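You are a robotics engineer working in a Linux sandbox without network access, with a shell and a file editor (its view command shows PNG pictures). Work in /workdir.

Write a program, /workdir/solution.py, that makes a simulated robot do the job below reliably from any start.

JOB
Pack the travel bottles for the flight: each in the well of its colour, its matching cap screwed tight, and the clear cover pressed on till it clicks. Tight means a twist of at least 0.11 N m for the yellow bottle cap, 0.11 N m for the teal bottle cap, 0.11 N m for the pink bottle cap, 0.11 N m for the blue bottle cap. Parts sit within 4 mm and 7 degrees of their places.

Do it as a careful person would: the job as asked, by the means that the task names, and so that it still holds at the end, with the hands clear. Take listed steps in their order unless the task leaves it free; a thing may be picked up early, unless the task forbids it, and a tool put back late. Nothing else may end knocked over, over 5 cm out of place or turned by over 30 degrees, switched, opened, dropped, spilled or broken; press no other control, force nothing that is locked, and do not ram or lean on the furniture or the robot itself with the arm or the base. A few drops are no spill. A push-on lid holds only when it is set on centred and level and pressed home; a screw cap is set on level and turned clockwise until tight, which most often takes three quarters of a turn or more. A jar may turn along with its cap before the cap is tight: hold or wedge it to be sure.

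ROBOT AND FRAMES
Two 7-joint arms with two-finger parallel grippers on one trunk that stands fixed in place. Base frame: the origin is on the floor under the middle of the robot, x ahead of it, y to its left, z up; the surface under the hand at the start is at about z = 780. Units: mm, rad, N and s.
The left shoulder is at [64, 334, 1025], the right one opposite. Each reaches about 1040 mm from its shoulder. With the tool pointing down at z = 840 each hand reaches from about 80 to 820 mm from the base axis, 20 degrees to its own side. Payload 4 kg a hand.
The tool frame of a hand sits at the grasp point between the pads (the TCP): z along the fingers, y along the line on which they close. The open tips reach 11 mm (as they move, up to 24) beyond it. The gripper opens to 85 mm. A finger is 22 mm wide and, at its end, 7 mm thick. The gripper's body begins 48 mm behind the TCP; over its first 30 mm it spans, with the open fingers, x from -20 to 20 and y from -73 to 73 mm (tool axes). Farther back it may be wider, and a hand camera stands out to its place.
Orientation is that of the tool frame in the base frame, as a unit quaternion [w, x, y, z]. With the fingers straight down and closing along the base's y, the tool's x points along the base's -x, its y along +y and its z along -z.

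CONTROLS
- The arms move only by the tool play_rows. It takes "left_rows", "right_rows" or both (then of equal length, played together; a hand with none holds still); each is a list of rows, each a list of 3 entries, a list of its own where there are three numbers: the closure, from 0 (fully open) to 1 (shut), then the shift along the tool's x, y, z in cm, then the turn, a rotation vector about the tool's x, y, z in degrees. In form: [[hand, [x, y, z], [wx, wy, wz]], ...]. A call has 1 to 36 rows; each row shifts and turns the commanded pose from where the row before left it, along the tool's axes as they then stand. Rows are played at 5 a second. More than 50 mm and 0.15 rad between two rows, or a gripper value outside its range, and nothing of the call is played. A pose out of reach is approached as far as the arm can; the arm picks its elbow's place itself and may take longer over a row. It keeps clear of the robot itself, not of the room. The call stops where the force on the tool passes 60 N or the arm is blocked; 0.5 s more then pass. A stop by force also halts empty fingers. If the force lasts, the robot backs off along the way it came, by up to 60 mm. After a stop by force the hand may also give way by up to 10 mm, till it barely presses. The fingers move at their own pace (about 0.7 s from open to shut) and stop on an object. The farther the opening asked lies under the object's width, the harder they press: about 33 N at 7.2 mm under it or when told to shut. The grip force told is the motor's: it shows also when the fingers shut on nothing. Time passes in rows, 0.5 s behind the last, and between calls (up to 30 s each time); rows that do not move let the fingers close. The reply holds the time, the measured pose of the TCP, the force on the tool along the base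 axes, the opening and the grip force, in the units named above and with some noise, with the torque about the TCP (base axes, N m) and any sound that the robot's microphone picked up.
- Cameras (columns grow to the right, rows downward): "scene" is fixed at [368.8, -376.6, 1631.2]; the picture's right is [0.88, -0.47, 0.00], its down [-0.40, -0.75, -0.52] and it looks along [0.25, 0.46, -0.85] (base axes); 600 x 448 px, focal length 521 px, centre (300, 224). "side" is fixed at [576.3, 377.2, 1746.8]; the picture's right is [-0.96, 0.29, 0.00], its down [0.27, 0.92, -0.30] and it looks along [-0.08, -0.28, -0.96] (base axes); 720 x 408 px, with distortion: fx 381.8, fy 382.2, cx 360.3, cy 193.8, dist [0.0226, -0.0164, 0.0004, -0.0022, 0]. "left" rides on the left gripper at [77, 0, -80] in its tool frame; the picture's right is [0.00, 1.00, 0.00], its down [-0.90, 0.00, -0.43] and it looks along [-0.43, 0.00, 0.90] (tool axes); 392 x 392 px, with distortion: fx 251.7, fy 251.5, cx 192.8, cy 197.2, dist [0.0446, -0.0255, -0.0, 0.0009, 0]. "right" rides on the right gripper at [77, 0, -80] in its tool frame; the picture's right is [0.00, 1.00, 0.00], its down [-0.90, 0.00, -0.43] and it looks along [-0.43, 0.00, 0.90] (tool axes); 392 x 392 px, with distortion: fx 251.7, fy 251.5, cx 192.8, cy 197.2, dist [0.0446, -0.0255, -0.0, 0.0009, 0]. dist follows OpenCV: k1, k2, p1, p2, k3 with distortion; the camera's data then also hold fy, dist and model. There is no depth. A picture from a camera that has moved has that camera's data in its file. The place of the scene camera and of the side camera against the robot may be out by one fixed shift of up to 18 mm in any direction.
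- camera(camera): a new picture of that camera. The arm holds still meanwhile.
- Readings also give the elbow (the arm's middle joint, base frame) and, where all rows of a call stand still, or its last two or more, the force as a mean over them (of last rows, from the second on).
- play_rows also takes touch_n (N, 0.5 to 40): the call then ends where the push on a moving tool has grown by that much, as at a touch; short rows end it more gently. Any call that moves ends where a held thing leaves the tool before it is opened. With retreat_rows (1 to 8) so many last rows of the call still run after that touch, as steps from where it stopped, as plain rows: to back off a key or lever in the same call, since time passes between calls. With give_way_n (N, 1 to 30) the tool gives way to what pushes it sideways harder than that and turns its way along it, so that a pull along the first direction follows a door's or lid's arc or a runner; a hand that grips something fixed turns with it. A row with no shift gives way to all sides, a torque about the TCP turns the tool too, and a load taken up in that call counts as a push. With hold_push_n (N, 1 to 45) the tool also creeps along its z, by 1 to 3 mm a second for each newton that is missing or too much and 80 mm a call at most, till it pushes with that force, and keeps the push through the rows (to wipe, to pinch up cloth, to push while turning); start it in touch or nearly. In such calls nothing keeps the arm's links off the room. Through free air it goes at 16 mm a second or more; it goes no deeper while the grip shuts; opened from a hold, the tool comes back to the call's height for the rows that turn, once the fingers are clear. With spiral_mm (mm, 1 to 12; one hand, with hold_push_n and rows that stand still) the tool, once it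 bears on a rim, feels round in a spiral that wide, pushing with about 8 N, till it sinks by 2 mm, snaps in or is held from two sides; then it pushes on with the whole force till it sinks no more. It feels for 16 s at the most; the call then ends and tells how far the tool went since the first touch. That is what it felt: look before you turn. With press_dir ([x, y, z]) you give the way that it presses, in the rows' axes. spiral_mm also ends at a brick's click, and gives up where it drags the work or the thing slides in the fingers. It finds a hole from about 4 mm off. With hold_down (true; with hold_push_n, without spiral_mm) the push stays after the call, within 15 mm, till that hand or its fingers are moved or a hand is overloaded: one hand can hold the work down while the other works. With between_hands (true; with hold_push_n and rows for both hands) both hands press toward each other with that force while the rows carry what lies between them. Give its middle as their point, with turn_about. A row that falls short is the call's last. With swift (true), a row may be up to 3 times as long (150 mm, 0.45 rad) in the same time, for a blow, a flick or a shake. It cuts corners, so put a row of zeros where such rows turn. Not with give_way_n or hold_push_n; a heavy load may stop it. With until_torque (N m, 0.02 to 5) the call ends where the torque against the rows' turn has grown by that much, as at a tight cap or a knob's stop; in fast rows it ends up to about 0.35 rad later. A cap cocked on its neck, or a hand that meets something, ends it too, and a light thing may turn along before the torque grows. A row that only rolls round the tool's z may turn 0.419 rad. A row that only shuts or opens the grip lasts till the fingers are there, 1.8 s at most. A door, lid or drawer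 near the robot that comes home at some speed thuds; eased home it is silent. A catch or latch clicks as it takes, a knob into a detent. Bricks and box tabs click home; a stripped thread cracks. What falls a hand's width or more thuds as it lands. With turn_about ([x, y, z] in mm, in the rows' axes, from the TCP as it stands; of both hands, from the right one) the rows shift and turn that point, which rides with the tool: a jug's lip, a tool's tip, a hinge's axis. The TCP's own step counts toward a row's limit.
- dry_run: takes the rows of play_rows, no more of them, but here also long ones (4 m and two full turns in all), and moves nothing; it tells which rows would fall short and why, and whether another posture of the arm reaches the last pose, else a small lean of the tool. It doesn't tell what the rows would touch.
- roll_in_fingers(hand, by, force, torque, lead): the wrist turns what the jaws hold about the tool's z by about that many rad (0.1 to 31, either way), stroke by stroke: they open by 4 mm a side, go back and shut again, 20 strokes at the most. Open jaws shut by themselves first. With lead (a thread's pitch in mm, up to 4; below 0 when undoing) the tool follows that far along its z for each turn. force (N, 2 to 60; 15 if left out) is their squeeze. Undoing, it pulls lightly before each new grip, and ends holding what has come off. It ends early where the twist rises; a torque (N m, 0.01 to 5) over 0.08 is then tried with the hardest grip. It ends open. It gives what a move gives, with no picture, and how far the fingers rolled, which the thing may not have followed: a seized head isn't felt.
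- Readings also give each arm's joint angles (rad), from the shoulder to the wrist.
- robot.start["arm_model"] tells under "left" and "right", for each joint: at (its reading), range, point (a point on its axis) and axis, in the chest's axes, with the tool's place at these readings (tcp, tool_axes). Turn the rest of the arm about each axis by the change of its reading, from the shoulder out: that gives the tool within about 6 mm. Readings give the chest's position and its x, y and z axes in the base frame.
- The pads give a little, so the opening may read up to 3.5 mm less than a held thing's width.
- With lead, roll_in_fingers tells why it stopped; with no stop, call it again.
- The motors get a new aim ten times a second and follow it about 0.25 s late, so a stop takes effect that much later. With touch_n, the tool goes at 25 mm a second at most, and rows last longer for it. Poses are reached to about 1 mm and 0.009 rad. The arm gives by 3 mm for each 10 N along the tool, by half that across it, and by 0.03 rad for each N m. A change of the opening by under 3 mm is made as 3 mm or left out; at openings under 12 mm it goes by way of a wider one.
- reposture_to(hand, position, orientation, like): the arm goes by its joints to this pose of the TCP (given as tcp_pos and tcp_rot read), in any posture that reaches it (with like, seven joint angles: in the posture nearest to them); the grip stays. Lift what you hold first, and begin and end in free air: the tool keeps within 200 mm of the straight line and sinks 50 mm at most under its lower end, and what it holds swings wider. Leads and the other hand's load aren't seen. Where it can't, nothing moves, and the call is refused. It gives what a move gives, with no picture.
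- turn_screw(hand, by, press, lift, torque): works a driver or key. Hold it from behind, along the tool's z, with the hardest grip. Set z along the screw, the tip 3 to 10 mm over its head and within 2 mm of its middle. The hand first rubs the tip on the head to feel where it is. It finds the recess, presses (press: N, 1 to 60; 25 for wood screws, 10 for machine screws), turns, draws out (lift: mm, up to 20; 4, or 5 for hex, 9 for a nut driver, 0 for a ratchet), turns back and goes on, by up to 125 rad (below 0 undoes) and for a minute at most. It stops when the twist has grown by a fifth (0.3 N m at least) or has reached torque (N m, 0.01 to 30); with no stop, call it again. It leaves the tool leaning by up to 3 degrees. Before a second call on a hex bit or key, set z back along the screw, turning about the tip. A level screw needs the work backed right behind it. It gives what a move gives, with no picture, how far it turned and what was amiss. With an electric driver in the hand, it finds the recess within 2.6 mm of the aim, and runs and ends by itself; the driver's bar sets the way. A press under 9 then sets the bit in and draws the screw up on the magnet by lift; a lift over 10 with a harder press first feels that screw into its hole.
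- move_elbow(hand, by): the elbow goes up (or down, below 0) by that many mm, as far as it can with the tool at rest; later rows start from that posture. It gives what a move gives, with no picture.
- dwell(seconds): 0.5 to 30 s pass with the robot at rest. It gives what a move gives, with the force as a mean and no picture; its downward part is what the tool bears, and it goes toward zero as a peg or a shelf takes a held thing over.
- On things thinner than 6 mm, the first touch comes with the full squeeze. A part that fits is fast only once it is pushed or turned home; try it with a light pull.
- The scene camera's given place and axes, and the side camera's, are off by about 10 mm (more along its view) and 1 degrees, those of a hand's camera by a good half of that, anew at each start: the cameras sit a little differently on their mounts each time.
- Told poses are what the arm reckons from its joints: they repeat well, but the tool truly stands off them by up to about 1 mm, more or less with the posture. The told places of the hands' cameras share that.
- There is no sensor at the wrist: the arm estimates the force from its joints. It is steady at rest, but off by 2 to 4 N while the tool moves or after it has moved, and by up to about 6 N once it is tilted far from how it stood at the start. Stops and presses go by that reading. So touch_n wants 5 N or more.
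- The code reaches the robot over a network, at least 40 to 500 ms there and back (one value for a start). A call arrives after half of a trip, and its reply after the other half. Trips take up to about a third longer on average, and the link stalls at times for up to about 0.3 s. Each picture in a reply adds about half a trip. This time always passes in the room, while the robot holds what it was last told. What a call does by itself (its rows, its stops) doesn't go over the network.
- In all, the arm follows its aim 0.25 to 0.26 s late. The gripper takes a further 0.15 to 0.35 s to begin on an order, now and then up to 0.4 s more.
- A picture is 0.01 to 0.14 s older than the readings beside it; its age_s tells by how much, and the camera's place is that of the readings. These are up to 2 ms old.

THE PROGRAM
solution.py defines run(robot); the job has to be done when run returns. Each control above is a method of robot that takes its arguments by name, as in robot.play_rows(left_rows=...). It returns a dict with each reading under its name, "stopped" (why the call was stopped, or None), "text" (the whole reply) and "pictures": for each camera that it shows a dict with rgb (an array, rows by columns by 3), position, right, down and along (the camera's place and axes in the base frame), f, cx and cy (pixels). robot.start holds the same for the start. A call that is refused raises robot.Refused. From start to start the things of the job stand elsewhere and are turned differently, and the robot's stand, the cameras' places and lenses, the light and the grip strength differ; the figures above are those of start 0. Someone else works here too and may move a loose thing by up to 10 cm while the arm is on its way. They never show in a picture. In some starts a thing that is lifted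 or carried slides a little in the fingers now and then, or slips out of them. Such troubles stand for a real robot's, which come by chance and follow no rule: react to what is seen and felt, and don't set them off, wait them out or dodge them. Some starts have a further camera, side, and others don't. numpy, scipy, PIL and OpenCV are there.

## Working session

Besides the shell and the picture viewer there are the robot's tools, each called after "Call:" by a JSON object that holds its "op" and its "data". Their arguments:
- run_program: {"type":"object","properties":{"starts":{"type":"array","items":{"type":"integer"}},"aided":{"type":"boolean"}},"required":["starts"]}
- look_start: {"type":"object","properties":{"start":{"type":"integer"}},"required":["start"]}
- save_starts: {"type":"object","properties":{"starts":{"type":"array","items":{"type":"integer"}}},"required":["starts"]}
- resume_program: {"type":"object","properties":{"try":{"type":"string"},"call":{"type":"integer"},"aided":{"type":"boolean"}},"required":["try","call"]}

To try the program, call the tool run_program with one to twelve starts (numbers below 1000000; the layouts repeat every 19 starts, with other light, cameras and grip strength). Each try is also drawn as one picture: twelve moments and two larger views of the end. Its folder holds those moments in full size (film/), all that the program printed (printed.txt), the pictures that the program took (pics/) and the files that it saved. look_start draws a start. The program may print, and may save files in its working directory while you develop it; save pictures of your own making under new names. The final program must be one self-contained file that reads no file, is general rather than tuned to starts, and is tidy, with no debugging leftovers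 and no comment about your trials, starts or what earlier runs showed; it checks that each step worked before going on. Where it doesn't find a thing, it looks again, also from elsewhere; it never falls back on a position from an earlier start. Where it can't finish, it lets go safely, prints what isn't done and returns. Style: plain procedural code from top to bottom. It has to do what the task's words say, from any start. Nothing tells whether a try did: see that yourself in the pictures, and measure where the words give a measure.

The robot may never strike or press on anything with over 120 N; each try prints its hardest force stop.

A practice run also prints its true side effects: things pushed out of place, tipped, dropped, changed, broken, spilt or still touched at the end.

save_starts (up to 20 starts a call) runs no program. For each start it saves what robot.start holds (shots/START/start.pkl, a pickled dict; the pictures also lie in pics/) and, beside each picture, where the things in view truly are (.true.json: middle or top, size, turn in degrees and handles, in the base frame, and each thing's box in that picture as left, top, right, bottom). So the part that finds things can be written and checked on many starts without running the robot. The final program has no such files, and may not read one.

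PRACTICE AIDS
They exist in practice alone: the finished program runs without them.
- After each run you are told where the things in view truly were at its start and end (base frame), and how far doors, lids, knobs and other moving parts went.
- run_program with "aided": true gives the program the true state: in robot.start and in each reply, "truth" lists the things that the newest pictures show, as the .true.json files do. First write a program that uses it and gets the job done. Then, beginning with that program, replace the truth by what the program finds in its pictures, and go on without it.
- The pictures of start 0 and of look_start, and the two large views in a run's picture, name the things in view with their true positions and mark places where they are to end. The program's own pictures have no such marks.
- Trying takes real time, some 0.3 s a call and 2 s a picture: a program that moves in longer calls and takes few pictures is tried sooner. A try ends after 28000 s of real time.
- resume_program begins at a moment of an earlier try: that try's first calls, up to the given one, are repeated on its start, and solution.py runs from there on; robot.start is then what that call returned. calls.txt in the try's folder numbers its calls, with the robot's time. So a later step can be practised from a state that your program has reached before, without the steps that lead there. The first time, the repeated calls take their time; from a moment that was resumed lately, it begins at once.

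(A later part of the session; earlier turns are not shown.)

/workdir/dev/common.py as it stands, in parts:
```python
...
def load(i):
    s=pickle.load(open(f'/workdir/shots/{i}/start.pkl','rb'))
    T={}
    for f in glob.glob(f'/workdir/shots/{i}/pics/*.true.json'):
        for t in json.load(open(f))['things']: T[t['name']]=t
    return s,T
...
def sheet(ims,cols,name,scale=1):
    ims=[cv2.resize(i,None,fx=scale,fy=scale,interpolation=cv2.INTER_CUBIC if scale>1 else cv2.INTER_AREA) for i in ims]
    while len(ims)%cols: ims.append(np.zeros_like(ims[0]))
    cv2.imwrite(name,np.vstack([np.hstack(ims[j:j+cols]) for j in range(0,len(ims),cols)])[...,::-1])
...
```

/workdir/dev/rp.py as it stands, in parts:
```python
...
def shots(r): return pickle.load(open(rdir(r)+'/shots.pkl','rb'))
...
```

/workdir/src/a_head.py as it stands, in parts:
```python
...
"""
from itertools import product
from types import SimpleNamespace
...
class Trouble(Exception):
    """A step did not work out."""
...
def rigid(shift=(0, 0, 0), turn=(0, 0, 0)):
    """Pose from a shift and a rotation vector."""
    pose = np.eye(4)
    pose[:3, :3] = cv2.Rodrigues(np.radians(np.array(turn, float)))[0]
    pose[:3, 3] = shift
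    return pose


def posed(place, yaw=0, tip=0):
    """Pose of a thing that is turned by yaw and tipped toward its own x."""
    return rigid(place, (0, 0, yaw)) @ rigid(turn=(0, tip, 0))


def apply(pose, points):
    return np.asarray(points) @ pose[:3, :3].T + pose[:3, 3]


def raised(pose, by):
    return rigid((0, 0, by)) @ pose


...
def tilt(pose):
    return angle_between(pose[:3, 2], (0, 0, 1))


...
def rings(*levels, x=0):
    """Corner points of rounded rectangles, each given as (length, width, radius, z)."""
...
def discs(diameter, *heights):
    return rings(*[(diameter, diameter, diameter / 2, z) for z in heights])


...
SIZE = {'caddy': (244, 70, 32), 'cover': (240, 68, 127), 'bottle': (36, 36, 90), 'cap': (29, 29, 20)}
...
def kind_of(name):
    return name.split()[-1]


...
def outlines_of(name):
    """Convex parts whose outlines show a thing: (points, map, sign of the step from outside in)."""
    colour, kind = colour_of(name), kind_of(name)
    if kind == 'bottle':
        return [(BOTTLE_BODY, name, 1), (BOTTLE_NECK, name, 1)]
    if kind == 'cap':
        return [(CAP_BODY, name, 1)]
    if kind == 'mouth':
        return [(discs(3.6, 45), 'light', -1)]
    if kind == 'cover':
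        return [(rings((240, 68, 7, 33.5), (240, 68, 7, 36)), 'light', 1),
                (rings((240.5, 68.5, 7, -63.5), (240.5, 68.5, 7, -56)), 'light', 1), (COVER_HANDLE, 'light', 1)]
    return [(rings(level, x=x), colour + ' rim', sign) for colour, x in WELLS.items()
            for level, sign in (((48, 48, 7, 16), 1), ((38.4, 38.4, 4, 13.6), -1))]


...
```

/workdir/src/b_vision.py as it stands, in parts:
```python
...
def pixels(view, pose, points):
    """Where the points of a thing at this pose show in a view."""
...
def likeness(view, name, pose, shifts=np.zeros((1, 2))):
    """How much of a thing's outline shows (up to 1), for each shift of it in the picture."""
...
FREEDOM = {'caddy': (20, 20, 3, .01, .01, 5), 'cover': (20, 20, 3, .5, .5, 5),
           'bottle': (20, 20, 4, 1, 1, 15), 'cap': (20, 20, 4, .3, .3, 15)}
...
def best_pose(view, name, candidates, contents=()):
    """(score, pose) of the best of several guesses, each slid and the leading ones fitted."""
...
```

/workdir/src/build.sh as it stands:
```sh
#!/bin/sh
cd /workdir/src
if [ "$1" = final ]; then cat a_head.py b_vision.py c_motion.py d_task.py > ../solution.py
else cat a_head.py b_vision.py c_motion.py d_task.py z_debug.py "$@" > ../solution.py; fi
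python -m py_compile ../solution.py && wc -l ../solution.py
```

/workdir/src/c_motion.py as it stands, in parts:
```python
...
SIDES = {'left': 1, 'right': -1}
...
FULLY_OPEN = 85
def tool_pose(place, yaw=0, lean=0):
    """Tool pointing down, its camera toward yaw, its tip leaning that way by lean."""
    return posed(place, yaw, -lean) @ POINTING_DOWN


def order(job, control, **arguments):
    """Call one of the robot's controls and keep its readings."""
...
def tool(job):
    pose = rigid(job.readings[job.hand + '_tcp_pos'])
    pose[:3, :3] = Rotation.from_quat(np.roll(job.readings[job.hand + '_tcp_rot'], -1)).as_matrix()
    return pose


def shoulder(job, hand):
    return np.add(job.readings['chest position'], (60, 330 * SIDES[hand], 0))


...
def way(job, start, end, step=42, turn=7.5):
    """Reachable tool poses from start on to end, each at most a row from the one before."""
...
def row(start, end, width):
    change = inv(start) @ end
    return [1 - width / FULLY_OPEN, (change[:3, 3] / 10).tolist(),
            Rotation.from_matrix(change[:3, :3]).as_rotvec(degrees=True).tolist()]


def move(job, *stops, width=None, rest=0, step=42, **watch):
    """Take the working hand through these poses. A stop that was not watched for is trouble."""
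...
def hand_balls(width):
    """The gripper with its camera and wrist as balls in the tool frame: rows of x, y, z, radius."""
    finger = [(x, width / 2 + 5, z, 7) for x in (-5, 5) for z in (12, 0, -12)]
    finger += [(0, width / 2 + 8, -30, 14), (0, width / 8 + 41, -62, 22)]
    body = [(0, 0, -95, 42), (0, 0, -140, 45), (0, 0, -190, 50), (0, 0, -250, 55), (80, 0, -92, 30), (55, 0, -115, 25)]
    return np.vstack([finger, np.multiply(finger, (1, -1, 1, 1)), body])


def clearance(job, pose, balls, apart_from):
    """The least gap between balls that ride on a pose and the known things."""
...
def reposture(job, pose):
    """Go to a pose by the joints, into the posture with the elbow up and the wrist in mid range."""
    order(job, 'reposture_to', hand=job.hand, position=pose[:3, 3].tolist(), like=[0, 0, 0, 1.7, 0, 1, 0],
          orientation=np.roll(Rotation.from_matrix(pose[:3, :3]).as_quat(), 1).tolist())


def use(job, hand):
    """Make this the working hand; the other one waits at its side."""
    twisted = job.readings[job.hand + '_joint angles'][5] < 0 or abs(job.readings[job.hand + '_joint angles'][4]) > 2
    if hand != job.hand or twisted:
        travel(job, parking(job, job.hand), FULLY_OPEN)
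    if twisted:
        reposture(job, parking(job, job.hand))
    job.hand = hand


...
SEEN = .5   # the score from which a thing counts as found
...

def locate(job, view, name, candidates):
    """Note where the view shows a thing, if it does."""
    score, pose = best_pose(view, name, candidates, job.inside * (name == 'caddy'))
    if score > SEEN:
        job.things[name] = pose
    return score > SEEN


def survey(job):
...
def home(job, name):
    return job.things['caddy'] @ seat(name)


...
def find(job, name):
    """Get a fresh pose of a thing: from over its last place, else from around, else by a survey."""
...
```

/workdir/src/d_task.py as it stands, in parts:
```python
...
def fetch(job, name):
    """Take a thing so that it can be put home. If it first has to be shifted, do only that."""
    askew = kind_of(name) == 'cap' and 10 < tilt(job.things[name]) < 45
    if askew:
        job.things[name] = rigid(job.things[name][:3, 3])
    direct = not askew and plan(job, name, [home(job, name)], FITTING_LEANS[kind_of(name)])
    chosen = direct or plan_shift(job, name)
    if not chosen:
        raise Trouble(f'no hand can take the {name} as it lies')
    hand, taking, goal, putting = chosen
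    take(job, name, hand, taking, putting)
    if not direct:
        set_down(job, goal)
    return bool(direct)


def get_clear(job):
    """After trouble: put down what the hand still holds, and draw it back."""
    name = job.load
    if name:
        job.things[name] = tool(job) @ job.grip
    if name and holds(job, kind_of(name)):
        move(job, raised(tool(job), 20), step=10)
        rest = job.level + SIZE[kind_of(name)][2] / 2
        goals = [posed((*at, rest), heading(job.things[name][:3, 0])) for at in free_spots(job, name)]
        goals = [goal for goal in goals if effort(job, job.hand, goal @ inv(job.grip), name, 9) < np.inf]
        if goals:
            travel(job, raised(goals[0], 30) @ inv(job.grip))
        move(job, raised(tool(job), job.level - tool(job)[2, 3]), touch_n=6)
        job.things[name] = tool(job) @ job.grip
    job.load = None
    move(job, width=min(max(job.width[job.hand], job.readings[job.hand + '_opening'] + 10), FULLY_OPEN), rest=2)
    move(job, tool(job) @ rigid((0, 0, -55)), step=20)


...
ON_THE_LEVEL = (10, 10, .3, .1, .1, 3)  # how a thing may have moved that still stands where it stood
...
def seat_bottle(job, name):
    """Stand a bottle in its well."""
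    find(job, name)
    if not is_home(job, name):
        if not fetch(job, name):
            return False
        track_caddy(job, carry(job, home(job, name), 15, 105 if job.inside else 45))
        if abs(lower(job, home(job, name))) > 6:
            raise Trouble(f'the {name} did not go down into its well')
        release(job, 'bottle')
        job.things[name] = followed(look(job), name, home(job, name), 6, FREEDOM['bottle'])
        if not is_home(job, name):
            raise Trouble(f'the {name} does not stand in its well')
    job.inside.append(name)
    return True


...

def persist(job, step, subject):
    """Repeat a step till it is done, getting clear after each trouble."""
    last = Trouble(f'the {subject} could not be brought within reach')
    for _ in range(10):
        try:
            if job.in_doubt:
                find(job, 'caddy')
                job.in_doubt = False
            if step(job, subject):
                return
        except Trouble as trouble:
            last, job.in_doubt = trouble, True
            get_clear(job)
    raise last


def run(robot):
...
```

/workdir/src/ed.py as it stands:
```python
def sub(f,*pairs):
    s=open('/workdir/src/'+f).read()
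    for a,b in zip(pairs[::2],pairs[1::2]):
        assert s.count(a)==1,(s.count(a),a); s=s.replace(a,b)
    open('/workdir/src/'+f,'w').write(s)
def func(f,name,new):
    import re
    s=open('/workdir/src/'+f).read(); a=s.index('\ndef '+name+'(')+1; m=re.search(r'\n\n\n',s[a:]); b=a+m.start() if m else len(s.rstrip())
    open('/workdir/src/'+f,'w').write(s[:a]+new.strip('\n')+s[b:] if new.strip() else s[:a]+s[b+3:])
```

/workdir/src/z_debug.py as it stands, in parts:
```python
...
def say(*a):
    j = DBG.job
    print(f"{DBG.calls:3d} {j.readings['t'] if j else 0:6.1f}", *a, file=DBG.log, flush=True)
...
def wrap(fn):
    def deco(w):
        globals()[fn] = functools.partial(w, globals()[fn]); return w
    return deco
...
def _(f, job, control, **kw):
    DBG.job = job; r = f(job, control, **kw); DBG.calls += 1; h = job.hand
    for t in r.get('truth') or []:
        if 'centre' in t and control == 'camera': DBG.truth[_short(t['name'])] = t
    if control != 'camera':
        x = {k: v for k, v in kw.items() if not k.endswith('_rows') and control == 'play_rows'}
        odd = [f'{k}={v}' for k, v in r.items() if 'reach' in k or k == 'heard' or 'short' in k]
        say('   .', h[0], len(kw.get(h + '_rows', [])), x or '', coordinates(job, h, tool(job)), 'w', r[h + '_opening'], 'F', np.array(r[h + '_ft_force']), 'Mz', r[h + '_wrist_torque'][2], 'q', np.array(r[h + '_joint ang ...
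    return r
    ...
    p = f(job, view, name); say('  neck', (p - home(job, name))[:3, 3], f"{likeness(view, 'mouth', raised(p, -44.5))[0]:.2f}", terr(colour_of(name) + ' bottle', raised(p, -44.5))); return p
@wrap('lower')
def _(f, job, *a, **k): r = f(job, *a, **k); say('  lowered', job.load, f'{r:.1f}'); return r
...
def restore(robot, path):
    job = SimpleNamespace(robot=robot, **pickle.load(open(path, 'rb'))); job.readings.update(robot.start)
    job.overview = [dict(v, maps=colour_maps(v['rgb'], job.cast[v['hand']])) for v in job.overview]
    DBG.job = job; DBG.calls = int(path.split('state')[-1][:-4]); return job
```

```bash
cd /workdir; grep -h "reach" runs/017_start13/log.txt | sed 's/.*the arm can=//' | cut -c1-250; python - <<'E'
import pickle,numpy as np
s=pickle.load(open('/workdir/shots/0/start.pkl','rb'))
print(s['arm_model'])
E
ls dev; grep -n "^20[0-6]" runs/017_start13/calls.txt | cut -c1-200
```

```text
row 1 (row 1: joint 6 at its end (1 is at the shoulder); short by 13.0 mm and 0.0 rad)
row 1 (row 1: joint 6 at its end (1 is at the shoulder); short by 31.0 mm and 0.017 rad)
row 3 (row 3: joint 1, 6 at its end (1 is at the shoulder); short by 19.0 mm and 0.0 rad)
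row 2 (row 2: joint 1, 6 at its end (1 is at the shoulder); short by 20.0 mm and 0.0 rad)
row 1 (row 1: joint 1, 6 at its end (1 is at the shoulder); short by 12.0 mm and 0.0 rad)
row 1 (row 1: joint 1 at its end (1 is at the shoulder); short by 7.0 mm and 0.0 rad)
row 5 (row 5: joint 1 at its end (1 is at the shoulder); short by 12.0 mm and 0.0 rad)
row 11 (row 11: the arm would meet the other arm; short by 26.0 mm and 0.0 rad)
row 1 (row 1: the arm would meet the other arm; short by 39.0 mm and 0.0 rad)
row 1 (row 1: the arm would meet the other arm; short by 11.0 mm and 0.0 rad)
row 1 (row 1: the arm would meet the other arm; short by 7.0 mm and 0.0 rad)
row 1 (row 1: the arm would meet the other arm; short by 10.0 mm and 0.0 rad)
row 1 (row 1: the arm would meet the other arm; short by 14.0 mm and 0.0 rad)
row 2 (row 2: the arm would meet the other arm; short by 17.0 mm and 0.0 rad)
row 1 (row 1: the arm would meet the other arm; short by 39.0 mm and 0.0 rad)
row 1 (row 1: the arm would meet the other arm; short by 39.0 mm and 0.0 rad)
row 1 (row 1: the arm would meet the other arm; short by 39.0 mm and 0.0 rad)
row 1 (row 1: the arm would meet the other arm; short by 23.0 mm and 0.0 rad)
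row 2 (row 2: joint 1 at its end (1 is at the shoulder); short by 36.0 mm and 0.105 rad)
row 1 (row 1: joint 1 at its end (1 is at the shoulder); short by 15.0 mm and 0.0 rad)
{'left': {'at': [0.7552, 0.45955, 1.22435, 1.55945, -0.43546, 1.42873, -2.64452], 'range': [[-3.05433, 3.05433], [-2.19911, 2.19911], [-3.05433, 3.05433], [0.03491, 2.53073], [-3.05433, 3.05433], [-2.04204, 2.04204], [-3.05433, 3.05433]], 'point': [[60.0, 330.0, -128.4], [63.7, 333.9, 0.0], [136.0, 274.6, 188.6], [206.4, 205.4, 374.4], [390.1, 298.6, 342.5], [482.4, 348.6, 327.6], [482.6, 348.4, 160.2]], 'axis': [[0.0, 0.0, -1.0], [0.6855, 0.7281, 0.0], [0.323, -0.3041, 0.8962], [-0.381, 0.8251, 0.4172], [0.8699, 0.4728, -0.1404], [-0.4775, 0.8786, -0.0004], [0.0012, 0.0002, -1.0]], 'slides': [False, False, False, False, False, False, False], 'tcp': [482.8, 348.5, 18.1], 'tool_axes': [[-1.0, -0.0007, -0.0012], [-0.0007, 1.0, 0.0002], [0.0012, 0.0002, -1.0]]}, 'right': {'at': [0.63163, 0.19391, -0.05463, 1.33989, 0.00925, 1.60675, 2.45585], 'range': [[-3.05433, 3.05433], [-2.19911, 2.19911], [-3.05433, 3.05433], [0.03491, 2.53073], [-3.05433, 3.05433], [-2.04204, 2.04204], [-3.05433, 3.05433]], 'point': [[60.0, -330.0, -128.4], [63.2, -334.3, 0.0], [99.7, -315.5, 206.4], [128.3, -286.7, 412.9], [285.6, -150.0, 420.8], [367.5, -82.9, 424.7], [367.4, -82.4, 257.2]], 'axis': [[0.0, 0.0, 1.0], [-0.5905, 0.807, 0.0], [-0.1555, -0.1138, -0.9813], [-0.6329, 0.7742, 0.0105], [-0.7739, -0.6322, -0.0372], [-0.6327, 0.7744, 0.0014], [-0.0001, -0.0019, 1.0]], 'slides': [False, False, False, False, False, False, False], 'tcp': [367.4, -82.1, 115.2], 'tool_axes': [[-1.0, 0.0007, -0.0001], [0.0007, 1.0, 0.0019], [0.0001, 0.0019, -1.0]]}}
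a.png
b.png
c.png
cal.pkl
common.py
ds.py
e1.py
e10.py
e11.py
e12.py
e13.py
e14.py
e15.py
e16.py
e2.py
e3.py
e4.py
e5.py
e6.py
e7.py
e8.py
e9.py
ev.py
lg
lib0.py
lib1.py
lib2.py
o.png
p1.py
r.pkl
rp.py
sheet0.png
sheet1.png
sheet2.png
t1.py
t2.py
t3.py
t4.py
t5.py
tr.py
v0.py
200:200 454.0 s play_rows
201:201 455.3 s play_rows
202:202 458.2 s play_rows
203:203 458.4 s camera
204:204 459.6 s play_rows
205:205 464.2 s play_rows
206:206 465.2 s play_rows
```

```bash
cd /workdir; grep -h "reach" runs/017_start13/log.txt | head -3 | cut -c120-400; python - <<'E'
import pickle,numpy as np,glob,re
np.set_printoptions(precision=2,suppress=True,linewidth=200)
for r in 13,12,8:
    for f in sorted(glob.glob(f'/workdir/runs/017_start{r}/state*.pkl'),key=lambda f:int(re.findall(r'state(\d+)',f)[0]))[:12]:
        R=pickle.load(open(f,'rb'))['readings']; print(r,f.split('state')[1][:-4],np.array(R['left_joint angles'][:3]),np.array(R['left_elbow']).round(),np.array(R['right_joint angles'][:3]),np.array(R['right_elbow']).round())
print(R.keys())
E
```

```text
right hand out of reach, approached as far as the arm can=row 1 (row 1: joint 6 at its end (1 is at the shoulder); short by 13.0 mm and 0.0 rad)
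right hand out of reach, approached as far as the arm can=row 1 (row 1: joint 6 at its end (1 is at the shoulder); short by 31.0 mm and 0.017 rad)
0.7]  right hand out of reach, approached as far as the arm can=row 3 (row 3: joint 1, 6 at its end (1 is at the shoulder); short by 19.0 mm and 0.0 rad)
13 19 [0.32 0.42 0.5 ] [ 228.  281. 1408.] [-0.13 -0.04  0.38] [  45. -334. 1445.]
13 31 [0.84 0.86 0.46] [ 277.   95. 1298.] [-0.13 -0.04  0.38] [  45. -334. 1445.]
13 44 [ 0.47 -0.09  0.92] [  36.  351. 1444.] [0.6  0.68 0.17] [ 283. -184. 1350.]
13 58 [ 0.47 -0.09  0.92] [  36.  351. 1444.] [0.64 0.94 0.15] [ 336. -132. 1273.]
13 71 [ 0.47 -0.09  0.92] [  36.  351. 1444.] [ 0.35  1.18 -0.59] [ 426. -204. 1190.]
13 89 [ 0.47 -0.09  0.92] [  36.  351. 1444.] [0.77 0.5  0.27] [ 209. -193. 1394.]
13 91 [ 0.46 -0.09  0.92] [  36.  351. 1444.] [0.83 0.54 0.27] [ 212. -174. 1385.]
13 104 [ 0.46 -0.09  0.92] [  36.  351. 1444.] [0.43 0.35 0.1 ] [ 194. -275. 1420.]
13 117 [ 0.46 -0.09  0.92] [  36.  351. 1444.] [ 3.06 -1.33  1.74] [ 467. -351. 1131.]
13 131 [ 0.46 -0.09  0.92] [  36.  351. 1444.] [ 3.04 -1.2   1.6 ] [ 449. -356. 1184.]
13 145 [ 0.46 -0.09  0.92] [  36.  351. 1444.] [ 2.92 -1.14  1.66] [ 434. -400. 1206.]
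13 194 [0.74 0.85 0.6 ] [ 299.  120. 1300.] [ 3.07 -0.94  1.66] [ 396. -343. 1278.]
12 19 [0.14 0.4  0.19] [ 225.  312. 1412.] [-0.13 -0.04  0.38] [  44. -334. 1445.]
12 31 [0.55 1.02 0.14] [ 368.  147. 1246.] [-0.13 -0.04  0.38] [  44. -334. 1445.]
12 44 [-0.1  -0.04  0.42] [  47.  335. 1445.] [0.52 0.99 0.07] [ 370. -161. 1254.]
12 62 [-0.1  -0.04  0.42] [  47.  335. 1445.] [0.63 0.74 0.12] [ 292. -168. 1336.]
12 77 [0.43 0.88 0.04] [ 357.  198. 1292.] [-0.07 -0.04  0.45] [  47. -335. 1445.]
12 91 [-0.23 -0.03  0.29] [  47.  333. 1445.] [-0.03  0.49 -0.51] [ 254. -343. 1398.]
12 104 [-0.23 -0.03  0.29] [  47.  333. 1445.] [0.74 1.06 0.66] [ 337.  -87. 1227.]
12 119 [ 0.28  1.1  -0.46] [ 421.  234. 1218.] [ 1.27 -0.53  1.18] [   8. -531. 1391.]
12 139 [-0.64 -0.02 -0.11] [  50.  330. 1445.] [ 3.06 -1.08  1.63] [ 428. -348. 1228.]
12 157 [-0.64 -0.02 -0.11] [  50.  330. 1445.] [ 3.06 -1.08  1.63] [ 428. -349. 1228.]
12 175 [-0.64 -0.02 -0.11] [  50.  329. 1445.] [ 3.06 -1.08  1.64] [ 427. -348. 1230.]
8 19 [0.38 0.43 0.58] [ 228.  271. 1406.] [-0.24 -0.04  0.28] [  46. -332. 1445.]
8 31 [0.77 1.09 0.42] [ 333.   75. 1219.] [-0.24 -0.04  0.28] [  46. -332. 1445.]
8 44 [ 0.47 -0.09  0.92] [  34.  352. 1444.] [0.41 0.73 0.05] [ 319. -223. 1339.]
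8 58 [ 0.46 -0.09  0.92] [  34.  352. 1444.] [0.49 0.99 0.04] [ 375. -170. 1254.]
8 72 [ 0.46 -0.09  0.92] [  34.  352. 1444.] [ 0.3   0.91 -0.28] [ 377. -237. 1285.]
8 86 [ 0.46 -0.09  0.92] [  35.  352. 1444.] [ 0.2   0.85 -0.29] [ 371. -273. 1303.]
8 100 [ 0.46 -0.09  0.92] [  35.  351. 1444.] [ 0.14  0.81 -0.25] [ 363. -294. 1315.]
8 150 [ 0.43 -0.07  0.9 ] [  39.  348. 1445.] [ 0.41  0.96 -0.24] [ 378. -198. 1266.]
8 200 [ 0.3  -0.06  0.78] [  42.  343. 1445.] [ 0.28  0.89 -0.33] [ 374. -246. 1292.]
8 213 [ 0.3  -0.06  0.78] [  42.  343. 1445.] [ 0.56  0.71 -0.19] [ 294. -190. 1345.]
8 261 [ 0.29 -0.06  0.78] [  42.  343. 1445.] [ 0.22  0.82 -0.23] [ 360. -269. 1313.]
8 312 [ 0.2  -0.05  0.69] [  43.  341. 1445.] [ 0.09  0.79 -0.31] [ 356. -310. 1323.]
dict_keys(['stopped', 'text', 't', 'left_tcp_pos', 'left_tcp_rot', 'left_ft_force', 'left_wrist_torque', 'left_opening', 'left_grasp_force', 'left_joint angles', 'left_elbow', 'right_tcp_pos', 'right_tcp_rot', 'right_ft_force', 'right_wrist_torque', 'right_opening', 'right_grasp_force', 'right_joint angles', 'right_elbow', 'chest position', 'chest axes', 'truth', 'pictures', 'arm_model', "right joints allow a turn about the tool's z of", 'taken', 'left_mean force', 'right_mean force', "left joints allow a turn about the tool's z of", 'stopped in row 2 (right hand)', 'stopped in row 3 (right hand)', 'stopped in row 2 (left hand)', 'stopped in row 1 (right hand)', 'stopped in row 1 (left hand)', 'stopped in row 27 (right hand)'])
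```

```bash
cd /workdir/dev; cat > t4.py <<'E'
from rp import *
S=shots('17_13'); ims=[]
for k in 52,53,56,60,63,64,65,54:
    s=S[k]; u=pixels(s['view'],rigid(s['truth']['teal cap']['centre']),np.zeros(3)).astype(int).clip(45,345)
    ims.append(s['view']['rgb'][u[1]-45:u[1]+45,u[0]-45:u[0]+45])
sheet(ims,4,'o.png',3)
E
python t4.py; cat > /tmp/t_dry.py <<'E'

def test(robot):
    job = restore(robot, '/workdir/runs/017_start13/state117.pkl')
    for rows in [[0,[0,0,-2],[0,0,0]]]*2, [[0,[4,0,0],[0,0,0]]]*12:
        r = robot.dry_run(right_rows=rows); print({k:str(v)[:300] for k,v in r.items() if k not in ('truth','text')})
    print(tool(job)[:3,3], job.readings['right_joint angles'])
    move(job, raised(tool(job), 1100-tool(job)[2,3])); print(tool(job)[:3,3], job.readings['right_joint angles'])
    reposture(job, tool_pose(shoulder(job,'right')+(430,-150,75))); print(tool(job)[:3,3], job.readings['right_joint angles'], job.readings['t'])
E
../src/build.sh /tmp/t_dry.py
```

```text
1065 ../solution.py
```

View /workdir/dev/o.png

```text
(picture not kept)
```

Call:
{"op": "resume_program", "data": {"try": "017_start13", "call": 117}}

```text
start 13: the program ran to its end; ended at 267 s after 4 calls; force stops 0; side effects: none; picture: runs/018_start13/film.png
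truly, at the start (base frame, mm): bottle caddy middle [599.0, -53.0, 805.0], turned -90.0 degrees; yellow travel bottle middle [659.0, -353.0, 834.0], turned -90.0 degrees; teal travel bottle middle [393.0, -37.0, 798.0], turned 4.0 degrees; pink travel bottle middle [391.0, -325.0, 798.0], turned 3.0 degrees; blue travel bottle middle [659.0, -263.0, 834.0], turned -90.0 degrees; yellow bottle cap middle [481.0, 356.0, 799.0], turned -162.0 degrees; teal bottle cap middle [529.0, 277.0, 799.0], turned -90.0 degrees; pink bottle cap middle [589.0, 207.0, 799.0], turned -90.0 degrees; blue bottle cap middle [519.0, 207.0, 799.0], turned -90.0 degrees; clear caddy cover middle [699.0, 227.0, 852.0], turned -90.0 degrees; grey felt board middle [629.0, -53.0, 784.0], turned -90.0 degrees
truly, at the end (base frame, mm): bottle caddy middle [599.0, -53.0, 805.0], turned -90.0 degrees; yellow travel bottle middle [599.0, 31.0, 842.0], turned -90.0 degrees; teal travel bottle middle [599.0, -25.0, 842.0], turned -90.0 degrees; pink travel bottle middle [384.0, -176.0, 825.0], turned -150.0 degrees; blue travel bottle middle [659.0, -263.0, 834.0], turned -90.0 degrees; yellow bottle cap middle [481.0, 356.0, 799.0], turned -162.0 degrees; teal bottle cap middle [529.0, 277.0, 799.0], turned -90.0 degrees; pink bottle cap middle [589.0, 207.0, 799.0], turned -90.0 degrees; blue bottle cap middle [519.0, 207.0, 799.0], turned -90.0 degrees; clear caddy cover middle [699.0, 227.0, 852.0], turned -90.0 degrees; iron heat dial middle [745.0, -585.0, 865.0], turned to 0.0 degrees (shut 0.0, open 270.0); iron middle [730.0, -585.0, 862.0], turned 0.0 degrees; silicone iron rest middle [730.0, -585.0, 783.0], turned 0.0 degrees
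truly, parts that move: iron heat dial turns from 0 (shut) to 270 (open) degrees: 0 at the start, 0 to 0 on the way, 0 at the end
{'stopped': 'None', 'right hand would fall short': 'row 1, 2 (row 1: joint 1, 6 at its end (1 is at the shoulder); short by 17.0 mm and 0.0 rad; another posture of the arm reaches the last pose)', 'pictures': '{}'}
{'stopped': 'None', 'right hand would fall short': 'row 1, 2, 3, 4, 5, 6, 7, 8, 9, 10, 11, 12 (row 1: joint 1, 6 at its end (1 is at the shoulder); short by 36.0 mm and 0.0 rad; no clear posture reaches the last pose from here)', 'pictures': '{}'}
[ 408.5 -162.8  878. ] [3.06, -1.33, 1.735, 1.29, 0.826, 2.047, -0.745]
[ 408.1 -164.1  914. ] [3.06, -1.227, 1.796, 1.269, 0.731, 2.047, -0.696]
[ 490.2 -480.  1099.8] [-0.335, 0.342, 0.007, 1.265, -0.003, 1.532, 0.344] 266.8
inside 2 calls 119 pics 0 cpu 1 []
```

```bash
cd /workdir/src; cat > /tmp/e.py <<'E'
import sys; sys.path.insert(0,'/workdir/src')
from ed import *
sub('a_head.py',"""    if kind == 'cover':
        return [(rings((240, 68, 7, 33.5)""","""    if kind == 'bore':
        return [(discs(19, -10), 'shade', -1)]
    if kind == 'cover':
        return [(rings((240, 68, 7, 33.5)""")
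func('c_motion.py','move','''
def rows_through(job, stops, rest=0, step=42):
    """The rows that lead the working hand through these poses, as arguments for one call each."""
    poses = [tool(job)]
    for start, end in zip(poses + list(stops), stops):
        poses += way(job, start, end, step)
    poses += poses[-1:] * rest
    rows = [row(a, b, job.width[job.hand]) for a, b in zip(poses, poses[1:])]
    return [{job.hand + '_rows': rows[first:first + 36]} for first in range(0, len(rows), 36)]


def move(job, *stops, width=None, rest=0, step=42, **watch):
    """Take the working hand through these poses. A stop that was not watched for is trouble."""
    job.width[job.hand] = width or job.width[job.hand]
    for rows in rows_through(job, stops, rest, step):
        reply = order(job, 'play_rows', **rows, **watch)
        if reply['stopped'] and not (watch and 'asked' in reply['stopped']):
            raise Trouble(reply['stopped'])
        if reply['stopped']:
            return reply
    if stops and 'out of reach' in reply['text'] and norm((tool(job) - stops[-1])[:3, 3]) > 3:
        raise Trouble('the arm fell short of its aim')
    return reply
''')
func('c_motion.py','travel','''
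def route(job, goal):
    """Stops that lead up, across and down to a pose; with a load, no higher than it takes to clear all."""
    start, balls = tool(job), hand_balls(job.width[job.hand])
    lowest = max(start[2, 3], goal[2, 3], job.level + (0 if job.load else 160))
    if job.load:
        box = list(product(*[np.linspace(-size / 2, size / 2, size // 25 + 2) for size in SIZE[kind_of(job.load)]]))
        balls = np.vstack([balls, np.c_[apply(job.grip, box), np.zeros(len(box))]])
    for height in np.arange(lowest, max(lowest, job.level + 280) + 1, 10):
        over = [raised(pose, height - pose[2, 3]) for pose in (start, goal)]
        if all(clearance(job, pose, balls, job.load) > 14 for pose in way(job, *over, step=20)):
            break
    return over + [goal]


def travel(job, goal, width=None):
    """Go to a pose over the top of things, by way of a fresh posture where this one will not do."""
    for _ in range(2):
        trials = (order(job, 'dry_run', **rows) for rows in rows_through(job, route(job, goal))[:1])
        if wound_up(job) or any('would fall short' in trial['text'] for trial in trials):
            reposture(job)
        *over, goal = route(job, goal)
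        if width and width != job.width[job.hand]:
            move(job, over.pop(0))
        move(job, *over, goal, width=width, rest=1)
        if not wound_up(job):
            break
''')
func('c_motion.py','parking','''
def wound_up(job):
    """Whether the shoulder or the wrist has swung round toward the end of its range."""
    return np.abs(job.readings[job.hand + '_joint angles'][0:5:2]).max() > 2.2


def parking(job):
    return tool_pose(shoulder(job, job.hand) + (430, 150 * SIDES[job.hand], 75))
''')
func('c_motion.py','reposture','''
def reposture(job):
    """Rise, and park by the joints, with the elbow up and the wrist in mid range."""
    pose = parking(job)
    with suppress(Trouble):
        move(job, raised(tool(job), max(pose[2, 3] - tool(job)[2, 3], 0)))
    order(job, 'reposture_to', hand=job.hand, position=pose[:3, 3].tolist(), like=[0, .3, 0, 1.3, 0, 1.5, 0],
          orientation=np.roll(Rotation.from_matrix(pose[:3, :3]).as_quat(), 1).tolist())
''')
func('c_motion.py','use','''
def use(job, hand):
    """Make this the working hand; the other one waits at its side."""
    if hand != job.hand:
        travel(job, parking(job), FULLY_OPEN)
    job.hand = hand
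''')
func('c_motion.py','locate','''
def locate(job, view, name, candidates):
    """Note where the view shows a thing, if it does."""
    score, pose = best_pose(view, name, candidates, job.inside * (name == 'caddy'))
    if score > SEEN:
        job.things[name] = right_way_up(view, pose, job.things[name]) if kind_of(name) == 'cap' else pose
    return score > SEEN
''')
s=open('b_vision.py').read().rstrip()+'''


def right_way_up(view, cap, before):
    """A cap's pose, turned over if its bore shows on top. On its side, it faces as it did before."""
    return max((cap, cap @ rigid(turn=(180, 0, 0))),
               key=lambda pose: 4 * likeness(view, 'bore', pose)[0] + pose[2, 2] + .3 * pose[:3, 2] @ before[:3, 2])


'''; open('b_vision.py','w').write(s)
sub('a_head.py','from itertools','from contextlib import suppress\nfrom itertools')
func('d_task.py','persist','''
def persist(job, step, subject):
    """Repeat a step till it is done. After trouble, get clear and see where the caddy is."""
    last = Trouble(f'the {subject} could not be brought within reach')
    for _ in range(12):
        try:
            if job.in_doubt:
                get_clear(job)
                find(job, 'caddy')
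                job.in_doubt = False
            if step(job, subject):
                return
        except Trouble as trouble:
            last, job.in_doubt = trouble, True
    raise last
''')
sub('d_task.py','reposture(job, parking(job, job.hand))','reposture(job)',
'''    travel(job, parking(job, job.hand), FULLY_OPEN)''','''    with suppress(Trouble):
        get_clear(job)
        travel(job, parking(job), FULLY_OPEN)''',
"home(job, name), 6, FREEDOM['bottle'])","home(job, name), 6, ON_THE_LEVEL)",
'''        move(job, raised(tool(job), job.level - tool(job)[2, 3]), touch_n=6)
''','''        if not move(job, raised(tool(job), job.level - tool(job)[2, 3]), touch_n=6)['stopped']:
            raise Trouble(f'the {name} could not be put down')
''',
'''    askew = kind_of(name) == 'cap' and 10 < tilt(job.things[name]) < 45
    if askew:
        job.things[name] = rigid(job.things[name][:3, 3])
''','''    askew = kind_of(name) == 'cap' and 45 < abs(tilt(job.things[name]) - 90) < 80
    if askew:
        job.things[name] = posed(job.things[name][:3, 3], 0, 180 * (tilt(job.things[name]) > 90))
''')
sub('z_debug.py',"    if control != 'camera':","    if control == 'dry_run':\n        if 'would fall' in r['text']: say('  DRY', r['text'][-150:])\n    elif control != 'camera':",
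"np.array(r[h + '_joint angles'])[[2, 4, 5, 6]]","np.array(r[h + '_joint angles'])",
"@wrap('lower')","@wrap('reposture')\ndef _(f, job): say('  REPOSTURE', np.array(job.readings[job.hand + '_joint angles'])); f(job)\n@wrap('lower')")
E
python /tmp/e.py; ./build.sh; cat ../runs/018_start13/calls.txt | tail -5
```

```text
1099 ../solution.py
117 255.2 s play_rows
118 255.9 s dry_run
119 256.1 s dry_run
120 257.2 s play_rows
121 266.8 s reposture_to
```

Call:
{"op": "run_program", "data": {"starts": [12,13,20,5,3,9], "aided": true}}

```text
start 12: the program ran to its end; ended at 931 s after 481 calls; force stops 0; side effects: none; picture: runs/019_start12/film.png
truly, at the start (base frame, mm): bottle caddy middle [695.0, -10.0, 805.0], turned -90.0 degrees; yellow travel bottle middle [755.0, -310.0, 834.0], turned -90.0 degrees; teal travel bottle middle [488.0, -296.0, 798.0], turned 81.0 degrees; pink travel bottle middle [645.0, -310.0, 834.0], turned -90.0 degrees; blue travel bottle middle [755.0, -220.0, 834.0], turned -90.0 degrees; yellow bottle cap middle [625.0, 180.0, 799.0], turned -90.0 degrees; teal bottle cap middle [548.0, 372.0, 795.0], turned 83.0 degrees; pink bottle cap middle [548.0, -9.0, 795.0], turned 121.0 degrees; blue bottle cap middle [664.0, 396.0, 799.0], turned 165.0 degrees; clear caddy cover middle [795.0, 270.0, 852.0], turned -90.0 degrees; grey felt board middle [725.0, -10.0, 784.0], turned -90.0 degrees
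truly, at the end (base frame, mm): bottle caddy middle [701.0, -14.0, 805.0], turned -95.0 degrees; yellow travel bottle middle [709.0, 70.0, 842.0], turned -98.0 degrees; teal travel bottle middle [703.0, 15.0, 842.0], turned 83.0 degrees; pink travel bottle middle [698.0, -41.0, 842.0], turned -8.0 degrees; blue travel bottle middle [693.0, -97.0, 842.0], turned -8.0 degrees; yellow bottle cap middle [709.0, 70.0, 880.0], turned -83.0 degrees; teal bottle cap middle [703.0, 15.0, 880.0], turned 73.0 degrees; pink bottle cap middle [698.0, -41.0, 880.0], turned 89.0 degrees; blue bottle cap middle [693.0, -97.0, 880.0], turned 126.0 degrees; clear caddy cover middle [701.0, -14.0, 861.0], turned -95.0 degrees; left hasp middle [544.0, -740.0, 873.0], turned to 100.0 degrees (shut 0.0, open 100.0); iron heat dial middle [845.0, -535.0, 865.0], turned to 0.0 degrees (shut 0.0, open 270.0)
truly, parts that move: left hasp turns from 0 (shut) to 100 (open) degrees: 100 at the start, 100 to 100 on the way, 100 at the end; iron heat dial turns from 0 (shut) to 270 (open) degrees: 0 at the start, 0 to 0 on the way, 0 at the end
inside 9 calls 481 pics 71 cpu 45 ['124:the arm fell short of its aim']

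start 13: the program ran to its end; ended at 949 s after 464 calls; force stops 0; side effects: none; picture: runs/019_start13/film.png
truly, at the start (base frame, mm): bottle caddy middle [599.0, -53.0, 805.0], turned -90.0 degrees; yellow travel bottle middle [659.0, -353.0, 834.0], turned -90.0 degrees; teal travel bottle middle [393.0, -37.0, 798.0], turned 4.0 degrees; pink travel bottle middle [391.0, -325.0, 798.0], turned 3.0 degrees; blue travel bottle middle [659.0, -263.0, 834.0], turned -90.0 degrees; yellow bottle cap middle [481.0, 356.0, 799.0], turned -162.0 degrees; teal bottle cap middle [529.0, 277.0, 799.0], turned -90.0 degrees; pink bottle cap middle [589.0, 207.0, 799.0], turned -90.0 degrees; blue bottle cap middle [519.0, 207.0, 799.0], turned -90.0 degrees; clear caddy cover middle [699.0, 227.0, 852.0], turned -90.0 degrees; grey felt board middle [629.0, -53.0, 784.0], turned -90.0 degrees
truly, at the end (base frame, mm): bottle caddy middle [609.0, -55.0, 805.0], turned -93.0 degrees; yellow travel bottle middle [613.0, 29.0, 842.0], turned -96.0 degrees; teal travel bottle middle [610.0, -28.0, 842.0], turned -96.0 degrees; pink travel bottle middle [607.0, -83.0, 842.0], turned -97.0 degrees; blue travel bottle middle [603.0, -139.0, 842.0], turned -6.0 degrees; yellow bottle cap middle [613.0, 29.0, 880.0], turned -168.0 degrees; teal bottle cap middle [610.0, -28.0, 880.0], turned -90.0 degrees; pink bottle cap middle [607.0, -83.0, 880.0], turned -50.0 degrees; blue bottle cap middle [603.0, -139.0, 880.0], turned -82.0 degrees; clear caddy cover middle [609.0, -55.0, 861.0], turned -93.0 degrees; iron heat dial middle [745.0, -585.0, 865.0], turned to 0.0 degrees (shut 0.0, open 270.0); iron middle [730.0, -585.0, 862.0], turned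 0.0 degrees; silicone iron rest middle [730.0, -585.0, 783.0], turned 0.0 degrees; denim shorts middle [750.0, 591.0, 783.0], its own corners (two of the hem, then the upper outer ends) [[460.0, 401.0, 782.0], [1040.0, 401.0, 782.0], [938.0, 769.0, 783.0], [563.0, 769.0, 786.0]], the middle of its top edge [750.0, 769.0, 782.0], 100% lying open
truly, parts that move: iron heat dial turns from 0 (shut) to 270 (open) degrees: 0 at the start, 0 to 0 on the way, 0 at the end
inside 9 calls 464 pics 68 cpu 40 ['106:the arm fell short of its aim']

start 20: the program ran to its end; ended at 302 s after 172 calls; force stops 0; side effects: tb blue is still touched; picture: runs/019_start20/film.png
truly, at the start (base frame, mm): bottle caddy middle [645.0, -160.0, 805.0], turned -90.0 degrees; yellow travel bottle middle [705.0, -460.0, 834.0], turned -90.0 degrees; teal travel bottle middle [595.0, -370.0, 834.0], turned -90.0 degrees; pink travel bottle middle [595.0, -460.0, 834.0], turned -90.0 degrees; blue travel bottle middle [438.0, -446.0, 798.0], turned 108.0 degrees; yellow bottle cap middle [500.0, 77.0, 795.0], turned -94.0 degrees; teal bottle cap middle [535.0, 250.0, 799.0], turned -33.0 degrees; pink bottle cap middle [635.0, 100.0, 799.0], turned -90.0 degrees; blue bottle cap middle [500.0, -124.0, 795.0], turned -166.0 degrees; clear caddy cover middle [745.0, 120.0, 852.0], turned -90.0 degrees; grey felt board middle [675.0, -160.0, 784.0], turned -90.0 degrees
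truly, at the end (base frame, mm): bottle caddy middle [645.0, -160.0, 805.0], turned -90.0 degrees; yellow travel bottle middle [645.0, -76.0, 842.0], turned -90.0 degrees; teal travel bottle middle [646.0, -132.0, 842.0], turned 0.0 degrees; pink travel bottle middle [645.0, -189.0, 842.0], turned 0.0 degrees; blue travel bottle middle [388.0, -193.0, 982.0], turned 118.0 degrees; yellow bottle cap middle [500.0, 77.0, 795.0], turned -94.0 degrees; teal bottle cap middle [535.0, 250.0, 799.0], turned -33.0 degrees; pink bottle cap middle [635.0, 100.0, 799.0], turned -90.0 degrees; blue bottle cap middle [500.0, -124.0, 795.0], turned -166.0 degrees; clear caddy cover middle [745.0, 120.0, 852.0], turned -90.0 degrees; grey felt board middle [675.0, -160.0, 784.0], turned -90.0 degrees; middle table drawer middle [480.0, -270.0, 664.0], slid to 0.0 (shut 0.0, open 340.0); denim shorts middle [800.0, 491.0, 783.0], its own corners (two of the hem, then the upper outer ends) [[510.0, 301.0, 782.0], [1090.0, 301.0, 782.0], [988.0, 669.0, 783.0], [613.0, 669.0, 786.0]], the middle of its top edge [800.0, 669.0, 782.0], 100% lying open
truly, parts that move: iron heat dial turns from 0 (shut) to 270 (open) degrees: 0 at the start, 0 to 0 on the way, 0 at the end; middle table drawer slides from 0 (shut) to 340 (open) mm: 0 at the start, 0 to 0 on the way, 0 at the end
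Stopped: the arm fell short of its aim. Not done: blue bottle, yellow cap, teal cap, pink cap, blue cap, cover
inside 3 calls 169 pics 37 cpu 30 ['156:the arm fell short of its aim', '156:reposture_to was refused: it found no way there; nothing mov', '158:the arm fell short of its aim', '158:reposture_to was refused: it found no way there; nothing mov', '160:the arm fell short of its aim', '160:reposture_to was refused: it found no way there; nothing mov', '161:the arm fell short of its aim', '162:the arm fell short of its aim', '163:the arm fell short of its aim', '164:the arm fell short of its aim', '165:the arm fell short of its aim', '166:the arm fell short of its aim', '167:the arm fell short of its aim', '168:the arm fell short of its aim', '169:the arm fell short of its aim']

start 5: the program ran to its end; ended at 209 s after 133 calls; force stops 0; side effects: tb yellow is still touched; picture: runs/019_start5/film.png
truly, at the start (base frame, mm): bottle caddy middle [645.0, -160.0, 805.0], turned -90.0 degrees; yellow travel bottle middle [436.0, -454.0, 798.0], turned 9.0 degrees; teal travel bottle middle [439.0, -385.0, 798.0], turned -161.0 degrees; pink travel bottle middle [595.0, -460.0, 834.0], turned -90.0 degrees; blue travel bottle middle [705.0, -370.0, 834.0], turned -90.0 degrees; yellow bottle cap middle [498.0, -112.0, 795.0], turned -169.0 degrees; teal bottle cap middle [501.0, 211.0, 796.0], turned -90.0 degrees; pink bottle cap middle [498.0, 97.0, 795.0], turned 62.0 degrees; blue bottle cap middle [565.0, 100.0, 799.0], turned -90.0 degrees; clear caddy cover middle [745.0, 120.0, 852.0], turned -90.0 degrees; grey felt board middle [675.0, -160.0, 784.0], turned -90.0 degrees
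truly, at the end (base frame, mm): bottle caddy middle [645.0, -160.0, 805.0], turned -90.0 degrees; yellow travel bottle middle [388.0, -192.0, 984.0], turned -152.0 degrees; teal travel bottle middle [439.0, -385.0, 798.0], turned -161.0 degrees; pink travel bottle middle [595.0, -460.0, 834.0], turned -90.0 degrees; blue travel bottle middle [705.0, -370.0, 834.0], turned -90.0 degrees; yellow bottle cap middle [498.0, -112.0, 795.0], turned -169.0 degrees; teal bottle cap middle [501.0, 211.0, 796.0], turned -90.0 degrees; pink bottle cap middle [498.0, 97.0, 795.0], turned 62.0 degrees; blue bottle cap middle [565.0, 100.0, 799.0], turned -90.0 degrees; clear caddy cover middle [745.0, 120.0, 852.0], turned -90.0 degrees; grey felt board middle [675.0, -160.0, 784.0], turned -90.0 degrees; denim shorts middle [800.0, 491.0, 783.0], its own corners (two of the hem, then the upper outer ends) [[510.0, 301.0, 782.0], [1090.0, 301.0, 782.0], [988.0, 669.0, 783.0], [613.0, 669.0, 786.0]], the middle of its top edge [800.0, 669.0, 782.0], 100% lying open
truly, parts that move: iron heat dial turns from 0 (shut) to 270 (open) degrees: 0 at the start, 0 to 0 on the way, 0 at the end; left hasp turns from 0 (shut) to 100 (open) degrees: 100 at the start, 100 to 100 on the way, 100 at the end
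Stopped: the arm fell short of its aim. Not done: yellow bottle, teal bottle, pink bottle, blue bottle, yellow cap, teal cap, pink cap, blue cap, cover
inside 0 calls 130 pics 29 cpu 30 ['93:the yellow bottle does not show where it should', '118:the arm fell short of its aim', '118:reposture_to was refused: it found no way there; nothing mov', '120:the arm fell short of its aim', '120:reposture_to was refused: it found no way there; nothing mov', '122:the arm fell short of its aim', '122:reposture_to was refused: it found no way there; nothing mov', '123:the arm fell short of its aim', '124:the arm fell short of its aim', '125:the arm fell short of its aim', '126:the arm fell short of its aim', '127:the arm fell short of its aim', '128:the arm fell short of its aim', '129:the arm fell short of its aim', '130:the arm fell short of its aim']

start 3: the program ran to its end; ended at 262 s after 163 calls; force stops 0; side effects: none; picture: runs/019_start3/film.png
truly, at the start (base frame, mm): bottle caddy middle [695.0, -110.0, 805.0], turned -90.0 degrees; yellow travel bottle middle [755.0, -410.0, 834.0], turned -90.0 degrees; teal travel bottle middle [645.0, -320.0, 834.0], turned -90.0 degrees; pink travel bottle middle [492.0, -379.0, 798.0], turned -20.0 degrees; blue travel bottle middle [755.0, -320.0, 834.0], turned -90.0 degrees; yellow bottle cap middle [550.0, 141.0, 795.0], turned 179.0 degrees; teal bottle cap middle [625.0, 220.0, 799.0], turned -90.0 degrees; pink bottle cap middle [597.0, 309.0, 799.0], turned 112.0 degrees; blue bottle cap middle [547.0, 211.0, 795.0], turned -89.0 degrees; clear caddy cover middle [795.0, 170.0, 852.0], turned -90.0 degrees; grey felt board middle [725.0, -110.0, 784.0], turned -90.0 degrees
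truly, at the end (base frame, mm): bottle caddy middle [695.0, -111.0, 805.0], turned -90.0 degrees; yellow travel bottle middle [696.0, -27.0, 842.0], turned -90.0 degrees; teal travel bottle middle [695.0, -84.0, 842.0], turned 0.0 degrees; pink travel bottle middle [460.0, -179.0, 825.0], turned -150.0 degrees; blue travel bottle middle [755.0, -320.0, 834.0], turned -90.0 degrees; yellow bottle cap middle [550.0, 141.0, 795.0], turned 179.0 degrees; teal bottle cap middle [625.0, 220.0, 799.0], turned -90.0 degrees; pink bottle cap middle [597.0, 309.0, 799.0], turned 112.0 degrees; blue bottle cap middle [547.0, 211.0, 795.0], turned -89.0 degrees; clear caddy cover middle [795.0, 170.0, 852.0], turned -90.0 degrees; grey felt board middle [725.0, -110.0, 784.0], turned -90.0 degrees
truly, parts that move: left hasp turns from 0 (shut) to 100 (open) degrees: 100 at the start, 100 to 100 on the way, 100 at the end; iron heat dial turns from 0 (shut) to 270 (open) degrees: 0 at the start, 0 to 0 on the way, 0 at the end
Stopped: the arm fell short of its aim. Not done: pink bottle, blue bottle, yellow cap, teal cap, pink cap, blue cap, cover
inside 2 calls 163 pics 34 cpu 28 ['137:the pink bottle does not show in the fingers as it should', '143:the arm fell short of its aim', '145:the arm fell short of its aim', '147:the arm fell short of its aim', '149:the arm fell short of its aim', '151:the arm fell short of its aim', '153:the arm fell short of its aim', '155:the arm fell short of its aim', '157:the arm fell short of its aim', '159:the arm fell short of its aim', '161:the arm fell short of its aim', '163:the arm fell short of its aim']

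start 9: the program ran to its end; ended at 853 s after 413 calls; force stops 0; side effects: none; picture: runs/019_start9/film.png
truly, at the start (base frame, mm): bottle caddy middle [695.0, -60.0, 805.0], turned -90.0 degrees; yellow travel bottle middle [755.0, -360.0, 834.0], turned -90.0 degrees; teal travel bottle middle [645.0, -270.0, 834.0], turned -90.0 degrees; pink travel bottle middle [645.0, -360.0, 834.0], turned -90.0 degrees; blue travel bottle middle [755.0, -270.0, 834.0], turned -90.0 degrees; yellow bottle cap middle [550.0, 199.0, 795.0], turned 150.0 degrees; teal bottle cap middle [625.0, 270.0, 799.0], turned -90.0 degrees; pink bottle cap middle [567.0, 345.0, 799.0], turned -59.0 degrees; blue bottle cap middle [615.0, 200.0, 799.0], turned -90.0 degrees; clear caddy cover middle [795.0, 220.0, 852.0], turned -90.0 degrees; left hasp middle [544.0, -790.0, 873.0], turned to 100.0 degrees (shut 0.0, open 100.0)
truly, at the end (base frame, mm): bottle caddy middle [695.0, -60.0, 805.0], turned -92.0 degrees; yellow travel bottle middle [698.0, 25.0, 842.0], turned -93.0 degrees; teal travel bottle middle [696.0, -32.0, 842.0], turned -4.0 degrees; pink travel bottle middle [695.0, -88.0, 842.0], turned -4.0 degrees; blue travel bottle middle [693.0, -143.0, 842.0], turned -2.0 degrees; yellow bottle cap middle [698.0, 25.0, 880.0], turned -176.0 degrees; teal bottle cap middle [696.0, -32.0, 880.0], turned -96.0 degrees; pink bottle cap middle [695.0, -88.0, 880.0], turned -111.0 degrees; blue bottle cap middle [693.0, -143.0, 882.0], turned 74.0 degrees; clear caddy cover middle [695.0, -60.0, 861.0], turned -91.0 degrees; left hasp middle [544.0, -790.0, 873.0], turned to 100.0 degrees (shut 0.0, open 100.0); iron heat dial middle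 [845.0, -585.0, 865.0], turned to 0.0 degrees (shut 0.0, open 270.0)
truly, parts that move: left hasp turns from 0 (shut) to 100 (open) degrees: 100 at the start, 100 to 100 on the way, 100 at the end; iron heat dial turns from 0 (shut) to 270 (open) degrees: 0 at the start, 0 to 0 on the way, 0 at the end
inside 9 calls 413 pics 62 cpu 39 []
```

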